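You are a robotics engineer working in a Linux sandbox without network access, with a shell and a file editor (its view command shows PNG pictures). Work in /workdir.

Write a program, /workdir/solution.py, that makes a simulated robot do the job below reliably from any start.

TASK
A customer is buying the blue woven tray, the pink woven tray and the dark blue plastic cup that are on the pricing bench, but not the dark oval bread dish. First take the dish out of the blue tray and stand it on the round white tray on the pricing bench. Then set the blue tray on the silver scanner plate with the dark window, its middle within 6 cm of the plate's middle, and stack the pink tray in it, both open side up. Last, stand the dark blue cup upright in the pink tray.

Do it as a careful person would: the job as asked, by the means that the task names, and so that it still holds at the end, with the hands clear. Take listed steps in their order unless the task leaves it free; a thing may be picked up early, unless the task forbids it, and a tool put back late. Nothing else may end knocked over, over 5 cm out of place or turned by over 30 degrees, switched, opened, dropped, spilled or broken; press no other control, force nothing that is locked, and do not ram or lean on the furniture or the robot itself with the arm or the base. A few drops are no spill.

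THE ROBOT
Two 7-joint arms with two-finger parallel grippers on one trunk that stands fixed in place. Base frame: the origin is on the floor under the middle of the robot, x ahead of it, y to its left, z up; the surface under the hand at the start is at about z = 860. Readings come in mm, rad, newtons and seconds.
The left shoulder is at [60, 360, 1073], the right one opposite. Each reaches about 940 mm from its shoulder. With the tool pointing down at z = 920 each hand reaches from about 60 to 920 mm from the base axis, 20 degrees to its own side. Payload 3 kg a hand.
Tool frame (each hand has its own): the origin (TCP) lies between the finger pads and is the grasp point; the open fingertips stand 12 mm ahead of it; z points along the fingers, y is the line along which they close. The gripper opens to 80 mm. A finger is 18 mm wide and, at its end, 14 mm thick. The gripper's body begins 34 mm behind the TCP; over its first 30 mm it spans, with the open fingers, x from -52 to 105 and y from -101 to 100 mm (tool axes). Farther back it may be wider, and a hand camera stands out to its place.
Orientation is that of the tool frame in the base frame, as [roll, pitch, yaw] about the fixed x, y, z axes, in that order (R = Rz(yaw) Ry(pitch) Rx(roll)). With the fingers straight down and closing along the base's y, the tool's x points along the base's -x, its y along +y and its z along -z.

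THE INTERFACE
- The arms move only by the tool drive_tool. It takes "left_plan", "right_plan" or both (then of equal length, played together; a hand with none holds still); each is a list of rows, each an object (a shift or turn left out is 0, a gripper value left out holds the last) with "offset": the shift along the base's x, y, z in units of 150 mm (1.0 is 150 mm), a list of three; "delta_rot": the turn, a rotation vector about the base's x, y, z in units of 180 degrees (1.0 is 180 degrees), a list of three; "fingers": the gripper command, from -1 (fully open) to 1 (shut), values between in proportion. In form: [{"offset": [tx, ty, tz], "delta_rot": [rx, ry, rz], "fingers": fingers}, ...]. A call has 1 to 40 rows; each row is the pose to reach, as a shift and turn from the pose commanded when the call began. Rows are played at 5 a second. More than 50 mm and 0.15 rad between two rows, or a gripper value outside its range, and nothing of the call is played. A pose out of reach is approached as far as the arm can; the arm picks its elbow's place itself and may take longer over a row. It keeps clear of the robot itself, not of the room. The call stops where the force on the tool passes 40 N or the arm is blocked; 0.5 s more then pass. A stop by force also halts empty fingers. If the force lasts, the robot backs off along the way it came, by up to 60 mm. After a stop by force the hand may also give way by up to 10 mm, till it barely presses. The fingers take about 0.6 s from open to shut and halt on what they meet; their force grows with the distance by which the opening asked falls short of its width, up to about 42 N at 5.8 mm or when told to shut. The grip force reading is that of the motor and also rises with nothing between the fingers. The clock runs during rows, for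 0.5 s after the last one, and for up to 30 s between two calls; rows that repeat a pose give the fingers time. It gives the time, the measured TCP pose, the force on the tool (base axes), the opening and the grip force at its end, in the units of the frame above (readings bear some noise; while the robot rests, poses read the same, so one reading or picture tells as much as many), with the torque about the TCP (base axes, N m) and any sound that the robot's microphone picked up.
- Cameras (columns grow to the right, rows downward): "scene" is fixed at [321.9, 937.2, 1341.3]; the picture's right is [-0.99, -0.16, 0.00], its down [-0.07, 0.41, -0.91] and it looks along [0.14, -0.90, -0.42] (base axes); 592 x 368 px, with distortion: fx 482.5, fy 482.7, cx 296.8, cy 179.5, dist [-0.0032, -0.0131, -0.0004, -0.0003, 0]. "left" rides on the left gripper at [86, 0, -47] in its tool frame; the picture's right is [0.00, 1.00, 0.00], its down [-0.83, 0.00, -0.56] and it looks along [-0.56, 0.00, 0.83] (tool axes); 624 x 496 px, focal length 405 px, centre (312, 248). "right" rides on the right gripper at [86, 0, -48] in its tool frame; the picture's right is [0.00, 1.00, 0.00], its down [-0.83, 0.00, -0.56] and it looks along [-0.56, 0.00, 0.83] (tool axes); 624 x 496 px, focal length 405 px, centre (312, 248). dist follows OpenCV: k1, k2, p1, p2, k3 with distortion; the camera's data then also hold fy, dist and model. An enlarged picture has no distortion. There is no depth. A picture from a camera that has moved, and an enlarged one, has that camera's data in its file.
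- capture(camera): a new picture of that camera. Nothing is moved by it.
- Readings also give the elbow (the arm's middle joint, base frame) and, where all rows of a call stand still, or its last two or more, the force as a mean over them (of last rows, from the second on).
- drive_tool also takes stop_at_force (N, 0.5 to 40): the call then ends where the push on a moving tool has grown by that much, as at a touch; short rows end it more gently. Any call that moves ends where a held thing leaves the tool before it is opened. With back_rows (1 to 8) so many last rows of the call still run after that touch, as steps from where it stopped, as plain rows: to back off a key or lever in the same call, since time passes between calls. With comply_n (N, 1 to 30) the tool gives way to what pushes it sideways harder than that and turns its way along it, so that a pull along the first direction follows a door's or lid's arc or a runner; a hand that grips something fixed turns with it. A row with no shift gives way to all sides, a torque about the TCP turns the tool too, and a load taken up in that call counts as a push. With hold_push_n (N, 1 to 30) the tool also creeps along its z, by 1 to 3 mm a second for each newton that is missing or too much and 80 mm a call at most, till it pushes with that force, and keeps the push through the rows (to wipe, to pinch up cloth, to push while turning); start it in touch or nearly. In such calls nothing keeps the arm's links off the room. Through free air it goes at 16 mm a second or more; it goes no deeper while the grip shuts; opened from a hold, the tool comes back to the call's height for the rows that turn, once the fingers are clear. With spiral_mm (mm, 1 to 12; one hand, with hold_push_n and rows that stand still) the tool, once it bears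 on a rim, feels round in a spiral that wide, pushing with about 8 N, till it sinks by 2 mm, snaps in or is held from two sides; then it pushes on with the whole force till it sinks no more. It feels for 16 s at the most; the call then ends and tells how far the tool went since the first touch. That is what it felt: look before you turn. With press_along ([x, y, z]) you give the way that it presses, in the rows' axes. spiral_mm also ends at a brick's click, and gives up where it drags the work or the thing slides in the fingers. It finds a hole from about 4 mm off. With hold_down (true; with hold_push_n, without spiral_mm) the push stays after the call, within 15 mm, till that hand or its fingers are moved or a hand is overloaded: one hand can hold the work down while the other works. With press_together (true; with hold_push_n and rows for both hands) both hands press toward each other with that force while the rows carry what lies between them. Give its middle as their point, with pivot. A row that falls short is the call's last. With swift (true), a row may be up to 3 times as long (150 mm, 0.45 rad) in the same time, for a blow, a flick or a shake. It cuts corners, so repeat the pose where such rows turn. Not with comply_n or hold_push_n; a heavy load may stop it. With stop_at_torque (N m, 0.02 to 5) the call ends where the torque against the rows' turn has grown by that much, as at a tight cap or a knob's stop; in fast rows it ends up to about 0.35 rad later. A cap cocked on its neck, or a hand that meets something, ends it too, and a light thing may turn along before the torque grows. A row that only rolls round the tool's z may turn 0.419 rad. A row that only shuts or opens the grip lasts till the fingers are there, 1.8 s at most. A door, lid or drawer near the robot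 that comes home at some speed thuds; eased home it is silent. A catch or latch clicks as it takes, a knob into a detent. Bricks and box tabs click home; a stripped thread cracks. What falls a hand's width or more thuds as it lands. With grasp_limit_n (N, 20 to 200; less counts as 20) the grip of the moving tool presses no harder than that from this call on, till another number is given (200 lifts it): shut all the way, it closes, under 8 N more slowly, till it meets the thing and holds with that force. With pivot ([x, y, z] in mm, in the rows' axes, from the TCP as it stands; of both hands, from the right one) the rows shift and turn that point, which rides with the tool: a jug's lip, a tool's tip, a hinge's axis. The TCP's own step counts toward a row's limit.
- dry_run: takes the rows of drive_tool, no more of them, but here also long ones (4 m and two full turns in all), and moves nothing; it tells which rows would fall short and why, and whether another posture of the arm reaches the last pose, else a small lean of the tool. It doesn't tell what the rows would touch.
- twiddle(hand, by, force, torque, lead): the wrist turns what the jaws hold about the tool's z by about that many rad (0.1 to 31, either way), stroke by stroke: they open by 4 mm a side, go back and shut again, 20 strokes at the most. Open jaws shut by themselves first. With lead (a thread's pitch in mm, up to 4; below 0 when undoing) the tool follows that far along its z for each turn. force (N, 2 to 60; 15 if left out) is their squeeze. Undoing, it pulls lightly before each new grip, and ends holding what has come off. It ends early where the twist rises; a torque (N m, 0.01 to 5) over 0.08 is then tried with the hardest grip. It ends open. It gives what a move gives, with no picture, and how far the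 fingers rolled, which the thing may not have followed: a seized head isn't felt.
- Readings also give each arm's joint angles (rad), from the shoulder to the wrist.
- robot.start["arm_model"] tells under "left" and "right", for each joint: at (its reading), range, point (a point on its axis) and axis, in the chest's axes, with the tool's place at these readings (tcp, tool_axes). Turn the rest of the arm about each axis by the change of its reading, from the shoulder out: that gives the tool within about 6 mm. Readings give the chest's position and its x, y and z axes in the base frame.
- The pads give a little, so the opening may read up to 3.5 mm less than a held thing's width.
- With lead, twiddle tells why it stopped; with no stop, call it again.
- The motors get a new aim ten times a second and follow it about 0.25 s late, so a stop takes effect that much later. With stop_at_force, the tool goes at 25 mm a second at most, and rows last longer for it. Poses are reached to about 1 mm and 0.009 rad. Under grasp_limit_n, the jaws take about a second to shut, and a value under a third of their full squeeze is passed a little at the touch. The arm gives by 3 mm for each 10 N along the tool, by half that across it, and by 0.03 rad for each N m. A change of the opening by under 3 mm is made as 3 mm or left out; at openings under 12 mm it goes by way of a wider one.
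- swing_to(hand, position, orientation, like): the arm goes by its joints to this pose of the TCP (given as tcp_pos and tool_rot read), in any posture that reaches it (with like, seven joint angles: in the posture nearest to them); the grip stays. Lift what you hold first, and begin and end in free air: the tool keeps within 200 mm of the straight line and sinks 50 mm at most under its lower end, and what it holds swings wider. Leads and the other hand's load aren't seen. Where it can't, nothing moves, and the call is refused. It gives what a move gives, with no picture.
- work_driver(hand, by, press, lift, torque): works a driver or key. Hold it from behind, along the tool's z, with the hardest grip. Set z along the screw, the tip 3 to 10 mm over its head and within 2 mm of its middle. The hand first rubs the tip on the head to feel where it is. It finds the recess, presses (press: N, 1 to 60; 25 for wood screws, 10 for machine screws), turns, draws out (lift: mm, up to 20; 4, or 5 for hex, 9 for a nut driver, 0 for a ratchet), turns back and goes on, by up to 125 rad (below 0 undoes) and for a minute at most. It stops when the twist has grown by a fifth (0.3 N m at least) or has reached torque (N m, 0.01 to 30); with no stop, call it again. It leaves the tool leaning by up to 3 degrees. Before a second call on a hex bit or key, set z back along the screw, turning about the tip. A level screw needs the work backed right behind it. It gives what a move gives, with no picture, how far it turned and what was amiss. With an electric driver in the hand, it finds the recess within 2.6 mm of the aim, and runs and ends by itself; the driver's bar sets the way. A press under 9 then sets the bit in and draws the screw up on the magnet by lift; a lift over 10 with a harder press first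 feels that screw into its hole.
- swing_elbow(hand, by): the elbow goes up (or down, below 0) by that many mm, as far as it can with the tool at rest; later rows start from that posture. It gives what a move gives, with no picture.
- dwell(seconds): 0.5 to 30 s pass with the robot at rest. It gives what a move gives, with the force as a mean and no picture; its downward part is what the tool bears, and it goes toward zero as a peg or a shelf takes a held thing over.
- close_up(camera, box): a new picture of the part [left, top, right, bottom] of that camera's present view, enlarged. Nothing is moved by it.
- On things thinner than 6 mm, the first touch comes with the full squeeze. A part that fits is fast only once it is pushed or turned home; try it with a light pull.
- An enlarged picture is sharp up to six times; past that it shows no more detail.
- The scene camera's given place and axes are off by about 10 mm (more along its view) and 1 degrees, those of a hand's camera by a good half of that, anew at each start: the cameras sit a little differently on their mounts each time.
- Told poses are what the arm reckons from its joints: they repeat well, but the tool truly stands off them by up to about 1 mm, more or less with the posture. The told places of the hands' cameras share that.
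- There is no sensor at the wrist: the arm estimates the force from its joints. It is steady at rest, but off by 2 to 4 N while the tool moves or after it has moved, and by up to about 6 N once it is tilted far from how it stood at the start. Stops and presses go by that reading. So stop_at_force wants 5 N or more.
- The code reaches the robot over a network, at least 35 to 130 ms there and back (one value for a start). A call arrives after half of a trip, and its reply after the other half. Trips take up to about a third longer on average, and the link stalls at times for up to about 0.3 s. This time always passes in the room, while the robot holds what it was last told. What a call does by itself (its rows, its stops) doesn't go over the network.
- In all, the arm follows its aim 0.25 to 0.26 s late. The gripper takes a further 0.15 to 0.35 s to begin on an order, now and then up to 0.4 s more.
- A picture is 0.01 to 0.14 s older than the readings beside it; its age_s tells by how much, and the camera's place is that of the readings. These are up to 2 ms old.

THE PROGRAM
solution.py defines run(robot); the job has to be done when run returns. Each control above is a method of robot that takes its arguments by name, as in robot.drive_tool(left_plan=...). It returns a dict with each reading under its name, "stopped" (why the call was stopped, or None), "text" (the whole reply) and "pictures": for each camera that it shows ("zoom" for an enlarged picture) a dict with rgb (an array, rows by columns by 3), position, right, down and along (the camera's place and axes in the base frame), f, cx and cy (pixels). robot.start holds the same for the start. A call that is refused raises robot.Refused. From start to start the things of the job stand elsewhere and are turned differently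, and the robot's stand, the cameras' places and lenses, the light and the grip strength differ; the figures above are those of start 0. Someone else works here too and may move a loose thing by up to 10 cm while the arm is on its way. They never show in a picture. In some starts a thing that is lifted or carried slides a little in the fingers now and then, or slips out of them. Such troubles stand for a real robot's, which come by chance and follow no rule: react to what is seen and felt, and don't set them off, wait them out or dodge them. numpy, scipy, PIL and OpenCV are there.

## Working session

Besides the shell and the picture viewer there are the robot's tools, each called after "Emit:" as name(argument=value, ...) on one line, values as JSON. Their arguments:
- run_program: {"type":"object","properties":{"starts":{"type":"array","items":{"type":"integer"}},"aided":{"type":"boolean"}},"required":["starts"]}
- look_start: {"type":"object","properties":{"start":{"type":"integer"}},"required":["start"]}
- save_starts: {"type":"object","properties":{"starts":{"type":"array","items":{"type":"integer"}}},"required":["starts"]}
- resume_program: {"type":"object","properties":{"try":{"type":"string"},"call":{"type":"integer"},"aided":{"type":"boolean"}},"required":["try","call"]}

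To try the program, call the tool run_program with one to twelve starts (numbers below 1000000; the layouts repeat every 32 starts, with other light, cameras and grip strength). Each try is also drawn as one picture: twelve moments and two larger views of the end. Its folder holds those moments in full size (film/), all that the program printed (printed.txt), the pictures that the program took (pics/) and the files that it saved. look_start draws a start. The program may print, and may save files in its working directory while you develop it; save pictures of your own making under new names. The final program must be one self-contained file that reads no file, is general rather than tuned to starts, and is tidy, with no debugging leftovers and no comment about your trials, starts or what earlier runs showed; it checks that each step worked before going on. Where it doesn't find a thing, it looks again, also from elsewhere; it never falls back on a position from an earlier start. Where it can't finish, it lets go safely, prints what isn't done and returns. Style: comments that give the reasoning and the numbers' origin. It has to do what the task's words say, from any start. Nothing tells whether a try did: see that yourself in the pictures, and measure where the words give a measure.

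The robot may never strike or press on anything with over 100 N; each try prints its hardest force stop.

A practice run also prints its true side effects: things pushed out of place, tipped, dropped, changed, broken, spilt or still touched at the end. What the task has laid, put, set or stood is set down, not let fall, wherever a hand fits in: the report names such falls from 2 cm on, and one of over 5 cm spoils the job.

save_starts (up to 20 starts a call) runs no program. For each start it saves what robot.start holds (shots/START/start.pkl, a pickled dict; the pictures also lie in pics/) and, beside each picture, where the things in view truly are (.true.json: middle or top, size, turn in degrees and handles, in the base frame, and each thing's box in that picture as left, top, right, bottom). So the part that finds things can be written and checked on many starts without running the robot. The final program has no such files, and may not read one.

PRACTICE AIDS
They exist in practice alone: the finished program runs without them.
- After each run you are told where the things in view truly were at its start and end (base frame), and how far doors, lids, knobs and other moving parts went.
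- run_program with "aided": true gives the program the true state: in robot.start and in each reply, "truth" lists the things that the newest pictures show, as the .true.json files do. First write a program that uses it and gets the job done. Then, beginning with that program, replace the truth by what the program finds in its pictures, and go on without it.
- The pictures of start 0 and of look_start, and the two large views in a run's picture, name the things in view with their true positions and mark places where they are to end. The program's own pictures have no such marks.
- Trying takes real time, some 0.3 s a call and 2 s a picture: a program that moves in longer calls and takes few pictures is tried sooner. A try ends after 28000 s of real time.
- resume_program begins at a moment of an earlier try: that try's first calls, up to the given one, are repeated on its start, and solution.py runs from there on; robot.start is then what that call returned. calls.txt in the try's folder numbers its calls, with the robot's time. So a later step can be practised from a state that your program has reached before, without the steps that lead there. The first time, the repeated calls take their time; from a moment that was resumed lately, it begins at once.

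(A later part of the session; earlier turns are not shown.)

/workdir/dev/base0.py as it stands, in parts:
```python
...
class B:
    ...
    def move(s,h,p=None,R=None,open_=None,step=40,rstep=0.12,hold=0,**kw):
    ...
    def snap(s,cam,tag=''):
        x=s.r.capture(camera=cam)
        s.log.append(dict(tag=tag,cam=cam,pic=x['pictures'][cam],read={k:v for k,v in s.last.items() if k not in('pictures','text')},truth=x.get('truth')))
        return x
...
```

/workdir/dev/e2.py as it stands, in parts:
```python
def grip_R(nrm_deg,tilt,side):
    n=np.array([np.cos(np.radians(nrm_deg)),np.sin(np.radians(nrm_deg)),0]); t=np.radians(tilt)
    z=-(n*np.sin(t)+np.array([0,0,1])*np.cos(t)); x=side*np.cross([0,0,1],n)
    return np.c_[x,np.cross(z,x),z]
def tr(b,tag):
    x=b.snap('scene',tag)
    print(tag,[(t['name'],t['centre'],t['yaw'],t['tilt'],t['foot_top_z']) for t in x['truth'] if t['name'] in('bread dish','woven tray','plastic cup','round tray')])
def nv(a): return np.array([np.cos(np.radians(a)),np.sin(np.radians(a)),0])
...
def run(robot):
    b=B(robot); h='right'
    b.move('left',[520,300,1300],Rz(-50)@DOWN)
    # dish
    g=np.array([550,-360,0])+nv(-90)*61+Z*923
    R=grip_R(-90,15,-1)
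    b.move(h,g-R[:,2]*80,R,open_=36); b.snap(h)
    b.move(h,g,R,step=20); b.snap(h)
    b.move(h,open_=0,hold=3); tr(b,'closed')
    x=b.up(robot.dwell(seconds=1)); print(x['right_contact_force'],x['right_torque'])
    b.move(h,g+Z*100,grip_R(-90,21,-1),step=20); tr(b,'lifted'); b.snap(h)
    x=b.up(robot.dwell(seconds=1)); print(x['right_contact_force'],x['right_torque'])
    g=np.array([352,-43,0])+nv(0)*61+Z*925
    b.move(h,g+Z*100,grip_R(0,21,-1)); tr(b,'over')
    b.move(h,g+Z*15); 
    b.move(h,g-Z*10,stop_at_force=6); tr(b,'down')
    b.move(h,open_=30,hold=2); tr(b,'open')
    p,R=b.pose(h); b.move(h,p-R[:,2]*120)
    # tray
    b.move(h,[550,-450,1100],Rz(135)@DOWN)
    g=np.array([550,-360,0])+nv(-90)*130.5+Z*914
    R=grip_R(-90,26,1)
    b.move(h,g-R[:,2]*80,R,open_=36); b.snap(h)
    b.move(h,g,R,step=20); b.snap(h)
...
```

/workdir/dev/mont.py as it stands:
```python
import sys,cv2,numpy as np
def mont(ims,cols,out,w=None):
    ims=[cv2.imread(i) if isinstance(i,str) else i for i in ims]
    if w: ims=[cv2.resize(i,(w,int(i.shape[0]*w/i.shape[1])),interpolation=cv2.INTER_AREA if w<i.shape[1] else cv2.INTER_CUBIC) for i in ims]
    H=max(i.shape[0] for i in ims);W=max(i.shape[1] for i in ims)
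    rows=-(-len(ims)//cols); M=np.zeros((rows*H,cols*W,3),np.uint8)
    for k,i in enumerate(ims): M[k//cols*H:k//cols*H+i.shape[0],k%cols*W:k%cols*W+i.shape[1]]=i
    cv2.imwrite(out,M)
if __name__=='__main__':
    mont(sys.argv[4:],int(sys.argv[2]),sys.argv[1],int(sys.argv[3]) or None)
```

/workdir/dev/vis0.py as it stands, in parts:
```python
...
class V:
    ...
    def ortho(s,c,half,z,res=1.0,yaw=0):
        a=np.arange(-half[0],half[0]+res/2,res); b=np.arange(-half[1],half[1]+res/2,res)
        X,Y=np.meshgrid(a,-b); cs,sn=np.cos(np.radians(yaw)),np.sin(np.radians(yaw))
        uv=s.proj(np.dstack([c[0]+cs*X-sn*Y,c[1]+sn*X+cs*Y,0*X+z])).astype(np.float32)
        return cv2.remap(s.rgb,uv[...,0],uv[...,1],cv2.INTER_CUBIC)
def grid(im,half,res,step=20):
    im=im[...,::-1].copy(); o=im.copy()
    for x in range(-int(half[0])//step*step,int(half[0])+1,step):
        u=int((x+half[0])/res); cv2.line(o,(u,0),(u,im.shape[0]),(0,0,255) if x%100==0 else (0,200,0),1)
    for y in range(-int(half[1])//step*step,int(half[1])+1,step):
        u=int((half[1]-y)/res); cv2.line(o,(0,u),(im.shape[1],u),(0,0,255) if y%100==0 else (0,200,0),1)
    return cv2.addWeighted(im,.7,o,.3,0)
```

Emit:
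run_program(starts=[0], aided=true)

```text
start 0: the program ran to its end; ended at 50 s after 49 calls; force stops 0; side effects: none; picture: runs/004_start0/film.png
truly, at the start (base frame, mm): bread dish middle [550.0, -360.0, 898.0], turned 0.0 degrees; round tray middle [352.0, -43.0, 876.0], turned -2.0 degrees; woven tray middle [550.0, -360.0, 891.0], turned -90.0 degrees; scanner plate top [710.0, -50.0, 862.0], turned -90.0 degrees; woven tray middle [613.0, 312.0, 891.0], turned -98.0 degrees; plastic cup middle [305.0, 178.0, 910.0], turned -91.0 degrees; new tray top [613.0, 312.0, 864.0], turned -98.0 degrees; barcode scanner trigger middle [956.0, 125.0, 985.0], turned to -0.0 degrees (shut 0.0, open 12.0); promotion sticker middle [592.0, -545.0, 861.0], turned -94.0 degrees; print key middle [863.0, -378.0, 949.0], slid to -0.0 (shut 0.0, open 3.0); barcode scanner middle [990.0, 125.0, 956.0], turned -90.0 degrees; backing card middle [590.0, -580.0, 860.0], turned -94.0 degrees; ticket printer middle [915.0, -340.0, 902.0], turned -90.0 degrees; delivery docket middle [750.0, -580.0, 860.0], turned -86.0 degrees
truly, at the end (base frame, mm): bread dish middle [361.0, -43.0, 897.0], turned 90.0 degrees; round tray middle [352.0, -43.0, 876.0], turned -2.0 degrees; woven tray middle [550.0, -384.0, 892.0], turned -91.0 degrees; scanner plate top [710.0, -50.0, 862.0], turned -90.0 degrees; woven tray middle [613.0, 312.0, 891.0], turned -98.0 degrees; plastic cup middle [305.0, 178.0, 910.0], turned -91.0 degrees; new tray top [613.0, 312.0, 864.0], turned -98.0 degrees; price checker switch middle [975.0, -30.0, 900.0], turned to 12.0 degrees (shut -12.0, open 12.0); clear key middle [975.0, -85.0, 900.0], slid to -0.0 (shut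 0.0, open 3.0); barcode scanner trigger middle [956.0, 125.0, 985.0], turned to -0.0 degrees (shut 0.0, open 12.0); barcode scanner middle [990.0, 125.0, 956.0], turned -90.0 degrees; print key middle [863.0, -378.0, 949.0], slid to -0.0 (shut 0.0, open 3.0)
truly, parts that move: barcode scanner trigger turns from 0 (shut) to 12 (open) degrees: -0 at the start, -0 to -0 on the way, -0 at the end; print key slides from 0 (shut) to 3 (open) mm: -0 at the start, -0 to -0 on the way, -0 at the end; printer lid turns from 0 (shut) to 95 (open) degrees: -0 at the start, -0 to -0 on the way, -0 at the end; price checker switch turns from -12 (shut) to 12 (open) degrees: 12 at the start, 12 to 12 on the way, 12 at the end; clear key slides from 0 (shut) to 3 (open) mm: -0 at the start, -0 to -0 on the way, -0 at the end
 [860.0, 892.0]), ('woven tray', [550.0, -384.0, 892.0], -91.0, 0, [860.0, 923.0]), ('woven tray', [613.0, 312.0, 891.0], -98.0, 0, [860.0, 923.0]), ('plastic cup', [305.0, 178.0, 910.0], -91.0, 0, [860.0, 960.0])]
right t 44.7 to [580. -50. 946.] err [-0.4  0.3  0.2] 0.007 F [1.2, -0.4, 0.8] T [0.14, 0.09, 0.18] op 0.0 32.7 stop None []
tilted2 [('bread dish', [361.0, -43.0, 897.0], 90.0, 0, [863.0, 931.0]), ('round tray', [352.0, -43.0, 876.0], -2.0, 0, [860.0, 892.0]), ('woven tray', [550.0, -384.0, 892.0], -91.0, 0, [860.0, 923.0]), ('woven tray', [613.0, 312.0, 891.0], -98.0, 0, [860.0, 923.0]), ('plastic cup', [305.0, 178.0, 910.0], -91.0, 0, [860.0, 960.0])]
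right t 45.7 to [580. -50. 921.] err [ 0.4 -0.1  0.3] 0.006 F [1.2, -2.2, 0.4] T [0.3, 0.06, 0.13] op 0.0 31.7 stop None []
tilted3 [('bread dish', [361.0, -43.0, 897.0], 90.0, 0, [863.0, 931.0]), ('round tray', [352.0, -43.0, 876.0], -2.0, 0, [860.0, 892.0]), ('woven tray', [550.0, -384.0, 892.0], -91.0, 0, [860.0, 923.0]), ('woven tray', [613.0, 312.0, 891.0], -98.0, 0, [860.0, 923.0]), ('plastic cup', [305.0, 178.0, 910.0], -91.0, 0, [860.0, 960.0])]
right t 46.9 to [580. -50. 906.] err [-0.7 -0.5  0. ] 0.002 F [1.0, -0.4, 1.3] T [0.24, 0.08, 0.09] op 0.0 32.5 stop None []
down [('bread dish', [361.0, -43.0, 897.0], 90.0, 0, [863.0, 931.0]), ('round tray', [352.0, -43.0, 876.0], -2.0, 0, [860.0, 892.0]), ('woven tray', [550.0, -384.0, 892.0], -91.0, 0, [860.0, 923.0]), ('woven tray', [613.0, 312.0, 891.0], -98.0, 0, [860.0, 923.0]), ('plastic cup', [305.0, 178.0, 910.0], -91.0, 0, [860.0, 960.0])]
right t 48.5 to [579. -50. 906.] err [ 0.  -0.2  0.1] 0.0 F [1.0, -0.4, 1.3] T [0.25, 0.08, 0.1] op 30.0 0.1 stop None []
open [('bread dish', [361.0, -43.0, 897.0], 90.0, 0, [863.0, 931.0]), ('round tray', [352.0, -43.0, 876.0], -2.0, 0, [860.0, 892.0]), ('woven tray', [550.0, -384.0, 892.0], -91.0, 0, [860.0, 923.0]), ('woven tray', [613.0, 312.0, 891.0], -98.0, 0, [860.0, 923.0]), ('plastic cup', [305.0, 178.0, 910.0], -91.0, 0, [860.0, 960.0])]
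right t 50.0 to [ 579.  -51. 1026.] err [ 0.4 -0.   0.1] 0.003 F [0.5, 0.0, -0.3] T [0.12, -0.02, 0.22] op 30.0 0.0 stop None []
end [('bread dish', [361.0, -43.0, 897.0], 90.0, 0, [863.0, 931.0]), ('round tray', [352.0, -43.0, 876.0], -2.0, 0, [860.0, 892.0]), ('woven tray', [550.0, -384.0, 892.0], -91.0, 0, [860.0, 923.0]), ('woven tray', [613.0, 312.0, 891.0], -98.0, 0, [860.0, 923.0]), ('plastic cup', [305.0, 178.0, 910.0], -91.0, 0, [860.0, 960.0])]
```

```bash
cd /workdir/runs/004_start0; sed -E "s/\('round tray'[^)]*\), //; s/, \('woven tray', \[613.*//; s/stop None \[\]//; s/\.0([],])/\1/g" printed.txt | head -42
```

```text
left t 2.2 to [ 520.  300. 1300.] err [-0.3  0.2 -0.5] 0.005 F [-1.5, 0.7, 1.2] T [-0.16, -0.09, 0.01] op 80.1 0.1 
right t 3.9 to [ 550. -442. 1000.] err [0.2 0.8 0.1] 0.003 F [1.5, 0.3, 0.3] T [0.05, -0.08, 0.23] op 36.0 0.1 
right t 5.3 to [ 550. -421.  923.] err [-0.4 -0.6 -0.4] 0.004 F [2.3, -0.2, 0.9] T [0.19, 0.22, 0.29] op 36.0 0.2 
right t 7.1 to [ 550. -422.  923.] err [0.6 0.6 3.4] 0.025 F [0.7, 1.6, 7.5] T [0.97, 0.09, 0] op 5.7 41.9 
closed [('bread dish', [550, -362, 899], 0, 2, [863, 935]), ('woven tray', [550, -360, 891], -90, 0, [860, 923])
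[0.3, 1.1, 8.5] [1.05, 0.13, 0.07]
right t 10.3 to [ 550. -421. 1023.] err [-0.8 -0.6 -3.4] 0.034 F [0.8, 0.7, -1.1] T [0.05, 0.03, 0.11] op 3.0 41.8 
lifted [('bread dish', [549, -367, 985], 0, 10, [939, 1031]), ('woven tray', [550, -360, 891], -90, 0, [860, 923])
[1.9, -0.7, -1.2] [0.24, 0.07, 0.14]
right t 15.4 to [ 413.  -43. 1025.] err [-0.2  0.3  0. ] 0.009 F [0.7, -2.5, -0.9] T [0.24, 0.08, 0] op 3.0 42.0 
over [('bread dish', [357, -42, 992], 90, 8, [949, 1035]), ('woven tray', [550, -360, 891], -90, 0, [860, 923])
right t 16.6 to [413. -43. 940.] err [ 0.8 -0.2  0.1] 0.002 F [1.1, -1.7, 1.3] T [0.09, 0, 0.03] op 3.0 41.7 
right t 17.9 to [413. -43. 915.] err [ 0.9  0.1 19.1] 0.01 F [1.6, 0.1, -0.2] T [0.16, 0.09, 0.1] op 3.0 41.8 stop stopped in row 1 (right hand): the force on the tool changed by as much as was asked; the commanded pose now lies on the row's line, as far along as the tool got []
down [('bread dish', [358, -43, 902], 90, 8, [859, 944]), ('woven tray', [550, -360, 891], -90, 0, [860, 923])
right t 19.9 to [414. -43. 934.] err [-0.1 -0.1  0.1] 0.01 F [1.3, -0.9, -0.9] T [0.12, 0.17, 0.14] op 30.0 0.1 
open [('bread dish', [361, -43, 897], 90, 0, [863, 931]), ('woven tray', [550, -360, 891], -90, 0, [860, 923])
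right t 21.3 to [ 457.  -43. 1046.] err [-0.6 -0.5 -0.3] 0.002 F [1.4, -1.1, -1.2] T [-0.02, 0.28, 0.02] op 30.0 0.1 
right t 24.3 to [ 550. -450. 1100.] err [-0.1  0.   0.4] 0.006 F [0.6, 0, 1.5] T [0.13, 0.09, 0.13] op 30.0 0.0 
right t 28.0 to [ 550. -526.  986.] err [ 0.5  0.2 -0.8] 0.003 F [0.4, 0.8, 0.1] T [0.12, 0.1, 0.04] op 36.0 0.0 
right t 29.4 to [ 550. -490.  914.] err [0.3 0.4 0.7] 0.009 F [1.2, -0.3, 1.3] T [0.13, -0.03, 0.04] op 36.0 0.1 
right t 31.2 to [ 550. -490.  915.] err [ 0.  -0.2 -0.1] 0.006 F [0.4, 0.3, 1.2] T [0.28, -0.3, 0.04] op 1.8 42.1 
closed [('bread dish', [361, -43, 897], 90, 0, [863, 931]), ('woven tray', [551, -360, 892], -90, 0, [860, 924])
[0.3, 0.1, 1.1] [0.29, -0.32, 0.01]
right t 34.6 to [ 550. -490. 1024.] err [-0.6 -0.5 -0.3] 0.013 F [1.2, 1.7, -2.4] T [-0.25, 0.02, 0.15] op 1.8 42.2 
lifted [('bread dish', [361, -43, 897], 90, 0, [863, 931]), ('woven tray', [550, -361, 998], -91, 2, [962, 1034])
[1.3, 0.2, 0.5] [0.17, 0.19, -0.06]
right t 36.8 to [ 580.  -50. 1026.] err [ -29.6 -435.3   -2.3] 1.547 F [1.1, 0.4, 0.5] T [0.09, 0.05, 0.23] op 0.0 32.6 stop stopped in row 1 (right hand): the held thing left the tool; the commanded pose is now the measured one []
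over [('bread dish', [361, -43, 897], 90, 0, [863, 931]), ('woven tray', [550, -384, 892], -91, 0, [860, 923])
right t 43.5 to [580. -50. 986.] err [ 0.2  0.2 -0.5] 0.006 F [-0.6, -1.2, 0.9] T [0.35, -0.15, 0.08] op 0.0 32.4 
tilted [('bread dish', [361, -43, 897], 90, 0, [863, 931]), ('woven tray', [550, -384, 892], -91, 0, [860, 923])
right t 44.7 to [580. -50. 946.] err [-0.4  0.3  0.2] 0.007 F [1.2, -0.4, 0.8] T [0.14, 0.09, 0.18] op 0.0 32.7 
tilted2 [('bread dish', [361, -43, 897], 90, 0, [863, 931]), ('woven tray', [550, -384, 892], -91, 0, [860, 923])
right t 45.7 to [580. -50. 921.] err [ 0.4 -0.1  0.3] 0.006 F [1.2, -2.2, 0.4] T [0.3, 0.06, 0.13] op 0.0 31.7 
tilted3 [('bread dish', [361, -43, 897], 90, 0, [863, 931]), ('woven tray', [550, -384, 892], -91, 0, [860, 923])
right t 46.9 to [580. -50. 906.] err [-0.7 -0.5  0. ] 0.002 F [1, -0.4, 1.3] T [0.24, 0.08, 0.09] op 0.0 32.5 
down [('bread dish', [361, -43, 897], 90, 0, [863, 931]), ('woven tray', [550, -384, 892], -91, 0, [860, 923])
right t 48.5 to [579. -50. 906.] err [ 0.  -0.2  0.1] 0.0 F [1, -0.4, 1.3] T [0.25, 0.08, 0.1] op 30.0 0.1 
open [('bread dish', [361, -43, 897], 90, 0, [863, 931]), ('woven tray', [550, -384, 892], -91, 0, [860, 923])
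right t 50.0 to [ 579.  -51. 1026.] err [ 0.4 -0.   0.1] 0.003 F [0.5, 0, -0.3] T [0.12, -0.02, 0.22] op 30.0 0.0 
end [('bread dish', [361, -43, 897], 90, 0, [863, 931]), ('woven tray', [550, -384, 892], -91, 0, [860, 923])
```

View /workdir/runs/004_start0/film.png

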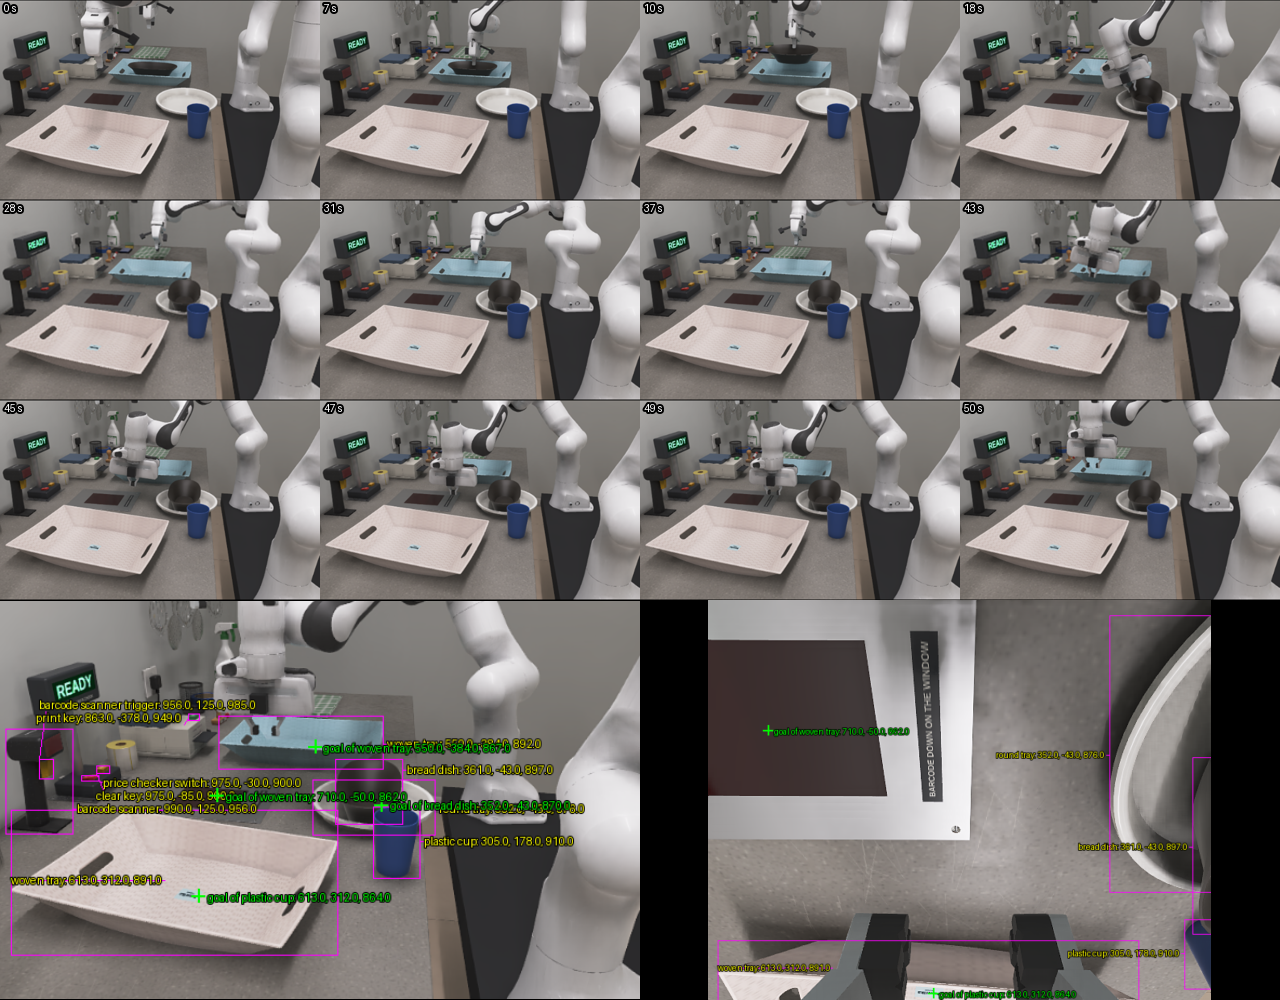

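```bash
cd /workdir/runs/004_start0; ls pics/*right.png; python3 ../../dev/mont.py ../../view/a.png 3 520 $(ls pics/*right.png | sed -n '3,8p')
```

```text
pics/000_right.png
pics/003_right.png
pics/006_right.png
pics/012_right.png
pics/025_right.png
pics/027_right.png
pics/030_right.png
pics/034_right.png
pics/038_right.png
```

View /workdir/view/a.png

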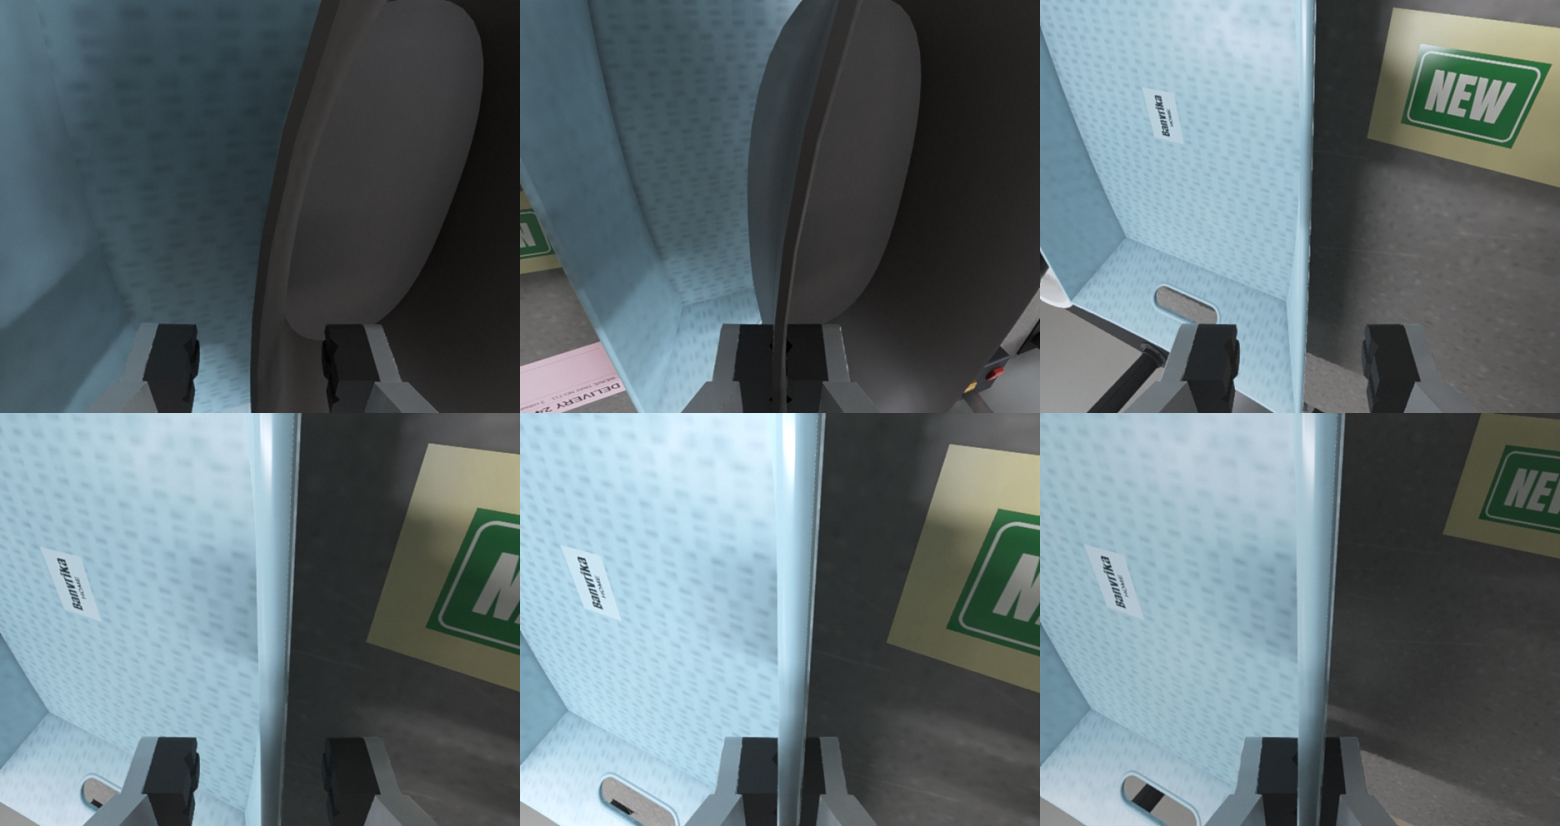

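```bash
cd /workdir/dev; sed -i '1i import builtins\ndef print(*a): builtins.print(*a,file=open("out.txt","a"))' base0.py
python3 - <<'E'
s=open('e2.py').read()
s=s.replace("x=b.snap('scene',tag)","x=b.snap('scene',tag)")
s=s.replace("if t['name'] in('bread dish','woven tray','plastic cup','round tray')])","if t['name'] in('bread dish','woven tray')][:2])")
s=s.replace("grip_R(-90,15,-1)","grip_R(-90,20,-1)").replace("grip_R(-90,21,-1)","grip_R(-90,30,-1)").replace("grip_R(0,21,-1)","grip_R(0,30,-1)")
s=s.replace("b.move(h,g-Z*10,stop_at_force=6)","b.move(h,g-Z*5,stop_at_force=9)")
open('e2.py','w').write(s)
E
cat base0.py e2.py > ../solution.py
```

```text
(no output)
```

Emit:
run_program(starts=[32,64,96], aided=true)

```text
start 32: the program ran to its end; ended at 52 s after 49 calls; force stops 0; side effects: none; picture: runs/005_start32/film.png
truly, at the start (base frame, mm): bread dish middle [550.0, -360.0, 898.0], turned 0.0 degrees; round tray middle [352.0, -43.0, 876.0], turned -2.0 degrees; woven tray middle [550.0, -360.0, 891.0], turned -90.0 degrees; scanner plate top [710.0, -50.0, 862.0], turned -90.0 degrees; woven tray middle [613.0, 312.0, 891.0], turned -98.0 degrees; plastic cup middle [305.0, 178.0, 910.0], turned -91.0 degrees; new tray top [613.0, 312.0, 864.0], turned -98.0 degrees; print key middle [863.0, -378.0, 949.0], slid to -0.0 (shut 0.0, open 3.0); promotion sticker middle [592.0, -545.0, 861.0], turned -94.0 degrees; ticket printer middle [915.0, -340.0, 902.0], turned -90.0 degrees; printer lid middle [966.0, -340.0, 958.0], turned to -0.0 degrees (shut 0.0, open 95.0); backing card middle [590.0, -580.0, 860.0], turned -94.0 degrees; label roll middle [954.0, -340.0, 910.0], turned -90.0 degrees; barcode scanner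 trigger middle [957.0, 125.0, 985.0], turned to -0.0 degrees (shut 0.0, open 12.0); delivery docket middle [750.0, -580.0, 860.0], turned -86.0 degrees
truly, at the end (base frame, mm): bread dish middle [353.0, -43.0, 897.0], turned 90.0 degrees; round tray middle [352.0, -43.0, 876.0], turned -2.0 degrees; woven tray middle [679.0, -52.0, 894.0], turned -180.0 degrees; scanner plate top [710.0, -50.0, 862.0], turned -90.0 degrees; woven tray middle [612.0, 311.0, 892.0], turned -97.0 degrees; plastic cup middle [305.0, 178.0, 910.0], turned -91.0 degrees; new tray top [612.0, 311.0, 864.0], turned -97.0 degrees; barcode scanner trigger middle [957.0, 125.0, 985.0], turned to -0.0 degrees (shut 0.0, open 12.0); price checker switch middle [975.0, -30.0, 900.0], turned to 12.0 degrees (shut -12.0, open 12.0); clear key middle [975.0, -85.0, 900.0], slid to -0.0 (shut 0.0, open 3.0); barcode scanner middle [990.0, 125.0, 956.0], turned -90.0 degrees; print key middle [863.0, -378.0, 949.0], slid to -0.0 (shut 0.0, open 3.0)
truly, parts that move: print key slides from 0 (shut) to 3 (open) mm: -0 at the start, -0 to -0 on the way, -0 at the end; printer lid turns from 0 (shut) to 95 (open) degrees: -0 at the start, -0 to -0 on the way, -0 at the end; barcode scanner trigger turns from 0 (shut) to 12 (open) degrees: -0 at the start, -0 to -0 on the way, -0 at the end; left stock cupboard door turns from 0 (shut) to 108 (open) degrees: 0 at the start, 0 to 0 on the way, 0 at the end; cleaning cabinet drawer slides from 0 (shut) to 655 (open) mm: 0 at the start, 0 to 0 on the way, 0 at the end; price checker switch turns from -12 (shut) to 12 (open) degrees: 12 at the start, 12 to 12 on the way, 12 at the end; clear key slides from 0 (shut) to 3 (open) mm: -0 at the start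, -0 to -0 on the way, -0 at the end

start 64: the program ran to its end; ended at 54 s after 49 calls; force stops 0; side effects: woven tray was let fall 3 cm into its place; picture: runs/005_start64/film.png
truly, at the start (base frame, mm): bread dish middle [550.0, -360.0, 898.0], turned 0.0 degrees; round tray middle [352.0, -43.0, 876.0], turned -2.0 degrees; woven tray middle [550.0, -360.0, 891.0], turned -90.0 degrees; scanner plate top [710.0, -50.0, 862.0], turned -90.0 degrees; woven tray middle [613.0, 312.0, 891.0], turned -98.0 degrees; plastic cup middle [305.0, 178.0, 910.0], turned -91.0 degrees; new tray top [613.0, 312.0, 864.0], turned -98.0 degrees; barcode scanner trigger middle [957.0, 125.0, 985.0], turned to -0.0 degrees (shut 0.0, open 12.0); barcode scanner middle [990.0, 125.0, 956.0], turned -90.0 degrees; lid middle [1005.0, 300.0, 1027.0], turned -80.0 degrees; promotion sticker middle [592.0, -545.0, 861.0], turned -94.0 degrees; print key middle [863.0, -378.0, 949.0], slid to -0.0 (shut 0.0, open 3.0); backing card middle [590.0, -580.0, 860.0], turned -94.0 degrees; glass storage jar middle [1005.0, 300.0, 942.0], turned -80.0 degrees; promotion sticker middle [587.0, -615.0, 861.0], turned -94.0 degrees
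truly, at the end (base frame, mm): bread dish middle [354.0, -44.0, 897.0], turned 90.0 degrees; round tray middle [352.0, -43.0, 876.0], turned -2.0 degrees; woven tray middle [681.0, -47.0, 894.0], turned 177.0 degrees; scanner plate top [710.0, -50.0, 862.0], turned -90.0 degrees; woven tray middle [613.0, 314.0, 892.0], turned -97.0 degrees; plastic cup middle [305.0, 178.0, 910.0], turned -91.0 degrees; new tray top [613.0, 314.0, 864.0], turned -97.0 degrees; barcode scanner trigger middle [957.0, 125.0, 985.0], turned to -0.0 degrees (shut 0.0, open 12.0); price checker switch middle [975.0, -30.0, 900.0], turned to 12.0 degrees (shut -12.0, open 12.0); clear key middle [975.0, -85.0, 900.0], slid to -0.0 (shut 0.0, open 3.0); barcode scanner middle [990.0, 125.0, 956.0], turned -90.0 degrees; print key middle [863.0, -378.0, 949.0], slid to -0.0 (shut 0.0, open 3.0)
truly, parts that move: barcode scanner trigger turns from 0 (shut) to 12 (open) degrees: -0 at the start, -0 to -0 on the way, -0 at the end; print key slides from 0 (shut) to 3 (open) mm: -0 at the start, -0 to -0 on the way, -0 at the end; printer lid turns from 0 (shut) to 95 (open) degrees: -0 at the start, -0 to -0 on the way, -0 at the end; price checker switch turns from -12 (shut) to 12 (open) degrees: 12 at the start, 12 to 12 on the way, 12 at the end; clear key slides from 0 (shut) to 3 (open) mm: -0 at the start, -0 to -0 on the way, -0 at the end

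start 96: the program ran to its end; ended at 52 s after 49 calls; force stops 0; side effects: none; picture: runs/005_start96/film.png
truly, at the start (base frame, mm): bread dish middle [550.0, -360.0, 898.0], turned 0.0 degrees; round tray middle [352.0, -43.0, 876.0], turned -2.0 degrees; woven tray middle [550.0, -360.0, 891.0], turned -90.0 degrees; scanner plate top [710.0, -50.0, 862.0], turned -90.0 degrees; woven tray middle [613.0, 312.0, 891.0], turned -98.0 degrees; plastic cup middle [305.0, 178.0, 910.0], turned -91.0 degrees; new tray top [613.0, 312.0, 864.0], turned -98.0 degrees; barcode scanner trigger middle [956.0, 125.0, 985.0], turned to -0.0 degrees (shut 0.0, open 12.0); barcode scanner middle [990.0, 125.0, 956.0], turned -90.0 degrees; promotion sticker middle [592.0, -545.0, 861.0], turned -94.0 degrees; print key middle [863.0, -378.0, 949.0], slid to -0.0 (shut 0.0, open 3.0); price checker switch middle [975.0, -30.0, 900.0], turned to 12.0 degrees (shut -12.0, open 12.0); glass storage jar middle [1005.0, 300.0, 942.0], turned -80.0 degrees; backing card middle [590.0, -580.0, 860.0], turned -94.0 degrees; clear key middle [975.0, -85.0, 900.0], slid to -0.0 (shut 0.0, open 3.0)
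truly, at the end (base frame, mm): bread dish middle [352.0, -43.0, 897.0], turned 90.0 degrees; round tray middle [352.0, -43.0, 876.0], turned -2.0 degrees; woven tray middle [691.0, -50.0, 894.0], turned 179.0 degrees; scanner plate top [710.0, -50.0, 862.0], turned -90.0 degrees; woven tray middle [611.0, 310.0, 892.0], turned -97.0 degrees; plastic cup middle [305.0, 178.0, 910.0], turned -91.0 degrees; new tray top [611.0, 310.0, 864.0], turned -97.0 degrees; barcode scanner trigger middle [956.0, 125.0, 985.0], turned to -0.0 degrees (shut 0.0, open 12.0); price checker switch middle [975.0, -30.0, 900.0], turned to 12.0 degrees (shut -12.0, open 12.0); clear key middle [975.0, -85.0, 900.0], slid to -0.0 (shut 0.0, open 3.0); barcode scanner middle [990.0, 125.0, 956.0], turned -90.0 degrees; print key middle [863.0, -378.0, 949.0], slid to -0.0 (shut 0.0, open 3.0)
truly, parts that move: barcode scanner trigger turns from 0 (shut) to 12 (open) degrees: -0 at the start, -0 to -0 on the way, -0 at the end; print key slides from 0 (shut) to 3 (open) mm: -0 at the start, -0 to -0 on the way, -0 at the end; price checker switch turns from -12 (shut) to 12 (open) degrees: 12 at the start, 12 to 12 on the way, 12 at the end; clear key slides from 0 (shut) to 3 (open) mm: -0 at the start, -0 to -0 on the way, -0 at the end; printer lid turns from 0 (shut) to 95 (open) degrees: -0 at the start, -0 to -0 on the way, -0 at the end
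```

```bash
cd /workdir/runs; for s in 32 64 96; do echo == $s; sed -E "s/\('bread dish'[^)]*\), //; s/stop None \[\]//; s/\.0([],])/\1/g; s/; the commanded.*//; s/^right //" 005_start$s/out.txt | sed -n '24,41p' | cut -c1-190; done;  sed -E "s/, \('woven tray'[^)]*\)//; s/stop None \[\]//; s/\.0([],])/\1/g; s/; the commanded.*//; s/^right //" 005_start32/out.txt | sed -n '4,16p' | cut -c1-190
```

```text
== 32
t 36.4 to [ 550. -490. 1024.] err [-0.2 -0.6  0.1] 0.016 F [-1.6, 0.1, -0.9] T [-0.45, -0.03, -0.05] op 2.9 30.7 
lifted [('woven tray', [550, -363, 989], -90, 6, [945, 1034])]
[-1.7, -0.3, -1.2] [-0.3, -0.13, 0.01]
t 43.1 to [ 580.  -50. 1026.] err [-0.5  0.2  0.4] 0.008 F [-0.3, -0.4, -1.1] T [0.04, 0.24, 0.23] op 2.5 30.7 
over [('woven tray', [707, -49, 995], -180, 4, [953, 1036])]
t 44.7 to [580. -50. 986.] err [0.7 0.6 0.5] 0.004 F [-0.5, 0.7, 0] T [0.05, 0.27, 0.12] op 2.5 31.0 
tilted [('woven tray', [698, -50, 926], 180, 18, [853, 998])]
t 46.0 to [580. -50. 946.] err [0.1 0.1 1.4] 0.013 F [-1.1, 0.8, 4.4] T [0.03, -0.59, 0.13] op 5.6 30.6 
tilted2 [('woven tray', [705, -49, 908], -180, 8, [856, 959])]
t 47.1 to [580. -50. 921.] err [-0.4 -0.2  0. ] 0.008 F [-2.1, 0.5, 4.6] T [0.17, -0.84, -0.07] op 9.7 30.8 
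tilted3 [('woven tray', [707, -49, 897], -180, 1, [860, 935])]
t 48.3 to [580. -50. 906.] err [ 0.5  0.1 11.8] 0.014 F [-1.1, 0.7, 4] T [0.11, -0.7, 0.11] op 9.7 30.9 stop stopped in row 1 (right hand): the force on the tool changed by as much as was as
down [('woven tray', [708, -49, 896], -180, 1, [860, 932])]
t 50.4 to [580. -50. 918.] err [ 0.2 -0.6 -0.6] 0.005 F [-0.9, 1, 1.3] T [-0.16, 0.06, 0.05] op 30.2 0.1 
open [('woven tray', [699, -49, 896], -180, 1, [860, 931])]
t 52.0 to [ 578.  -51. 1037.] err [-0.6 -0.5 -0.5] 0.035 F [-0.4, 0.3, 0.2] T [-0.11, -0.09, 0.04] op 30.2 0.1 
end [('woven tray', [679, -52, 894], -180, 0, [862, 925])]
== 64
t 36.3 to [ 550. -490. 1024.] err [-0.3 -0.6 -0.3] 0.013 F [-0.1, 0.5, -2.1] T [-0.39, 0.12, -0.07] op 1.8 25.9 
lifted [('woven tray', [549, -362, 998], -90, 2, [963, 1034])]
[-0.3, 0.4, -2.4] [-0.35, 0.13, -0.05]
t 43.6 to [ 580.  -50. 1026.] err [ 0.9 -0.9  0. ] 0.004 F [-1.5, 0, -1.3] T [0.01, 0.33, 0.09] op 1.8 25.5 
over [('woven tray', [710, -50, 1002], -180, 1, [968, 1036])]
t 45.2 to [580. -50. 986.] err [-0.2 -0.1  0.2] 0.005 F [-1.4, 0.1, -1.7] T [-0.06, 0.11, -0.09] op 1.8 26.0 
tilted [('woven tray', [699, -49, 932], 180, 15, [865, 999])]
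t 46.5 to [580. -50. 946.] err [0.1 1.  1. ] 0.017 F [-0.7, 1, 3.1] T [-0.04, -0.42, -0.09] op 5.5 25.5 
tilted2 [('woven tray', [704, -48, 908], -180, 8, [856, 960])]
t 47.6 to [580. -50. 921.] err [ 0.1 -0.   0.1] 0.008 F [-0.8, -0.7, 3] T [0.25, -0.38, -0.02] op 9.9 26.2 
tilted3 [('woven tray', [707, -49, 897], -180, 1, [860, 935])]
t 49.0 to [580. -50. 906.] err [ 0.1  0.6 11.7] 0.033 F [-0.5, -0.6, 0.7] T [0.46, -0.53, 0.15] op 9.5 26.5 stop stopped in row 1 (right hand): the force on the tool changed by as much as wa
down [('woven tray', [707, -48, 896], -180, 1, [860, 932])]
t 52.0 to [580. -49. 918.] err [-0.7  0.8 -0.2] 0.026 F [-0.6, -1.2, -0.2] T [0.14, -0.09, 0.14] op 29.7 0.0 
open [('woven tray', [699, -48, 896], -180, 1, [860, 931])]
t 53.5 to [ 577.  -49. 1037.] err [-0.1 -0.8 -0.9] 0.0 F [-0.6, 0.1, 0.1] T [-0.05, -0.01, -0.08] op 29.7 0.0 
end [('woven tray', [681, -47, 894], 177, 0, [862, 925])]
== 96
t 36.8 to [ 550. -490. 1024.] err [-0.3 -1.1  0.3] 0.014 F [-0.7, -3.3, -3.8] T [0.17, 0.22, -0.12] op 1.9 34.6 
lifted [('woven tray', [550, -362, 999], -90, 1, [964, 1034])]
[-1, -3.1, -4.8] [0.19, 0.12, -0.17]
t 43.1 to [ 580.  -50. 1026.] err [-0.5  0.8  0.2] 0.013 F [2.6, -2.6, -3.5] T [0.38, 0.43, 0.04] op 1.9 34.8 
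over [('woven tray', [709, -48, 1003], -179, 1, [969, 1036])]
t 44.4 to [580. -50. 986.] err [ 0.4 -0.1 -0.4] 0.011 F [1.7, -0.9, -2.4] T [0.15, 0.45, -0.01] op 1.9 34.9 
tilted [('woven tray', [700, -52, 931], 179, 15, [863, 1000])]
t 45.6 to [580. -50. 946.] err [ 0.6 -0.   2.1] 0.028 F [1.3, -1.1, 2.8] T [-0.12, -0.55, -0.01] op 5.0 35.5 
tilted2 [('woven tray', [705, -51, 908], 180, 8, [856, 961])]
t 46.7 to [580. -50. 921.] err [0.2 0.5 0.2] 0.006 F [-0.6, 0, 4.2] T [0.35, -0.71, -0.06] op 9.8 35.0 
tilted3 [('woven tray', [707, -50, 897], 180, 1, [860, 935])]
t 47.9 to [580. -50. 906.] err [-0.1  0.1 12. ] 0.037 F [0.9, -0.5, 1.9] T [0.01, -0.56, -0.01] op 9.4 34.8 stop stopped in row 1 (right hand): the force on the tool changed by as much as wa
down [('woven tray', [707, -50, 896], -180, 1, [860, 932])]
t 50.0 to [579. -50. 918.] err [-0.1 -0.2 -0.1] 0.001 F [1.2, -0.9, -1.6] T [0.18, 0.21, 0.07] op 29.5 0.1 
open [('woven tray', [700, -49, 896], -180, 1, [860, 931])]
t 51.5 to [ 574.  -51. 1038.] err [ 0.1  0.1 -1. ] 0.031 F [0.6, -0.8, -0.8] T [0.13, 0.03, -0.11] op 29.5 0.2 
end [('woven tray', [691, -50, 894], 179, 0, [862, 925])]
t 7.9 to [ 550. -420.  922.] err [0.3 0.2 2.9] 0.016 F [0, 0.8, 4.9] T [0.75, 0.27, 0.12] op 4.7 30.8 
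closed [('bread dish', [550, -362, 899], 0, 1, [864, 934])]
[0, 0.6, 5] [0.73, 0.26, 0.11]
t 11.2 to [ 550. -421. 1023.] err [-0.2 -0.2 -2.4] 0.016 F [0.1, -0.3, -0.6] T [0.03, 0.04, 0.05] op 3.1 30.6 
lifted [('bread dish', [550, -362, 996], 0, 1, [961, 1030])]
[0.4, 0.1, -0.2] [-0.08, 0.06, 0.07]
t 16.4 to [ 413.  -43. 1025.] err [0.  0.1 0.2] 0.006 F [0.6, -0.7, -1.5] T [0.33, 0.03, 0.02] op 3.1 30.9 
over [('bread dish', [353, -43, 1001], 90, 1, [966, 1036])]
t 17.7 to [413. -43. 940.] err [-0.6  0.2 -0.1] 0.002 F [-1.9, 0.6, -0.6] T [-0.1, -0.21, 0.08] op 3.1 31.3 
t 19.1 to [413. -43. 920.] err [ 0.6 -0.3  1.1] 0.007 F [-0.7, -0.9, 4] T [-0.1, 0.01, -0.06] op 2.9 31.3 
down [('bread dish', [354, -43, 898], 90, 1, [863, 933])]
t 21.2 to [414. -43. 921.] err [0.1 0.1 0. ] 0.001 F [-0.1, -0.2, -0.1] T [0.01, -0.09, -0.07] op 29.9 0.1 
open [('bread dish', [353, -43, 897], 90, 0, [863, 931])]
```

```bash
cd /workdir
python3 - <<'E'
import json,glob
seen={}
for s in range(32):
    t=json.load(open(f'/workdir/shots/{s}/pics/000_scene.true.json'))['things']
    p=[x for x in t if x['name']=='scanner plate'][0]['top']
    for x in t:
        if x['name'] in('bread dish','round tray','scanner plate','new tray'): continue
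        c=x.get('centre',x.get('top')); k=(x['name'],round((c[0]-p[0])/4)*4,round((c[1]-p[1])/4)*4)
        seen.setdefault(k,[x.get('size'),x.get('yaw'),x.get('foot_top_z',c[2]),0])[3]+=1
for k,v in sorted(seen.items()):
    if k[0] in('woven tray','plastic cup') and v[3]==1 and v[2][0]==860 and k[1]<200 and k[2]<650: continue
    print(k,v)
E
cd dev; cat > t1.py <<'E'
from vis0 import *; from mont import mont
L=pickle.load(open('../runs/003_start0/log.pkl','rb'))
a=V(L[0]['pic']).ortho([710-100,-50+450],[500,450],860,1.25); b=V(L[4]['pic']).ortho([710-100,-50-350],[500,450],860,1.25)
mont([grid(a,[500,450],1.25,50),grid(b,[500,450],1.25,50)],2,'../view/a.png')
E
python3 t1.py
```

```text
('backing card', -120, -528) [[150.0, 60.0, 1.0], -94.0, [860.0, 861.0], 11]
('barcode scanner', 280, 176) [[66.0, 115.0, 193.0], -90.0, [860.0, 1053.0], 14]
('barcode scanner trigger', 248, 176) [None, None, 985.0, 19]
('delivery docket', 40, -528) [[127.0, 76.0, 0.0], -86.0, [860.0, 860.0], 5]
('glass storage jar', 296, 352) [[100.0, 100.0, 164.0], -80.0, [860.0, 1024.0], 5]
('label roll', 244, -288) [[60.0, 70.0, 70.0], -90.0, [867.0, 953.0], 4]
('lid', 296, 352) [[100.0, 100.0, 25.0], -80.0, [1014.0, 1040.0], 14]
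('print key', 152, -328) [None, None, 949.0, 22]
('printer lid', 256, -288) [None, None, 958.0, 4]
('promotion sticker', -120, -564) [[50.0, 36.0, 0.0], -94.0, [861.0, 861.0], 3]
('promotion sticker', -120, -496) [[50.0, 36.0, 0.0], -94.0, [861.0, 861.0], 13]
('ticket printer', 204, -288) [[130.0, 230.0, 85.0], -90.0, [860.0, 945.0], 8]
('top label chest drawer', -116, 516) [None, None, 741.0, 1]
('woven tray', -160, -312) [[275.0, 407.0, 63.0], -90.0, [860.0, 923.0], 32]
('woven tray', -92, 524) [[275.0, 407.0, 63.0], 159.0, [860.0, 923.0], 2]
```

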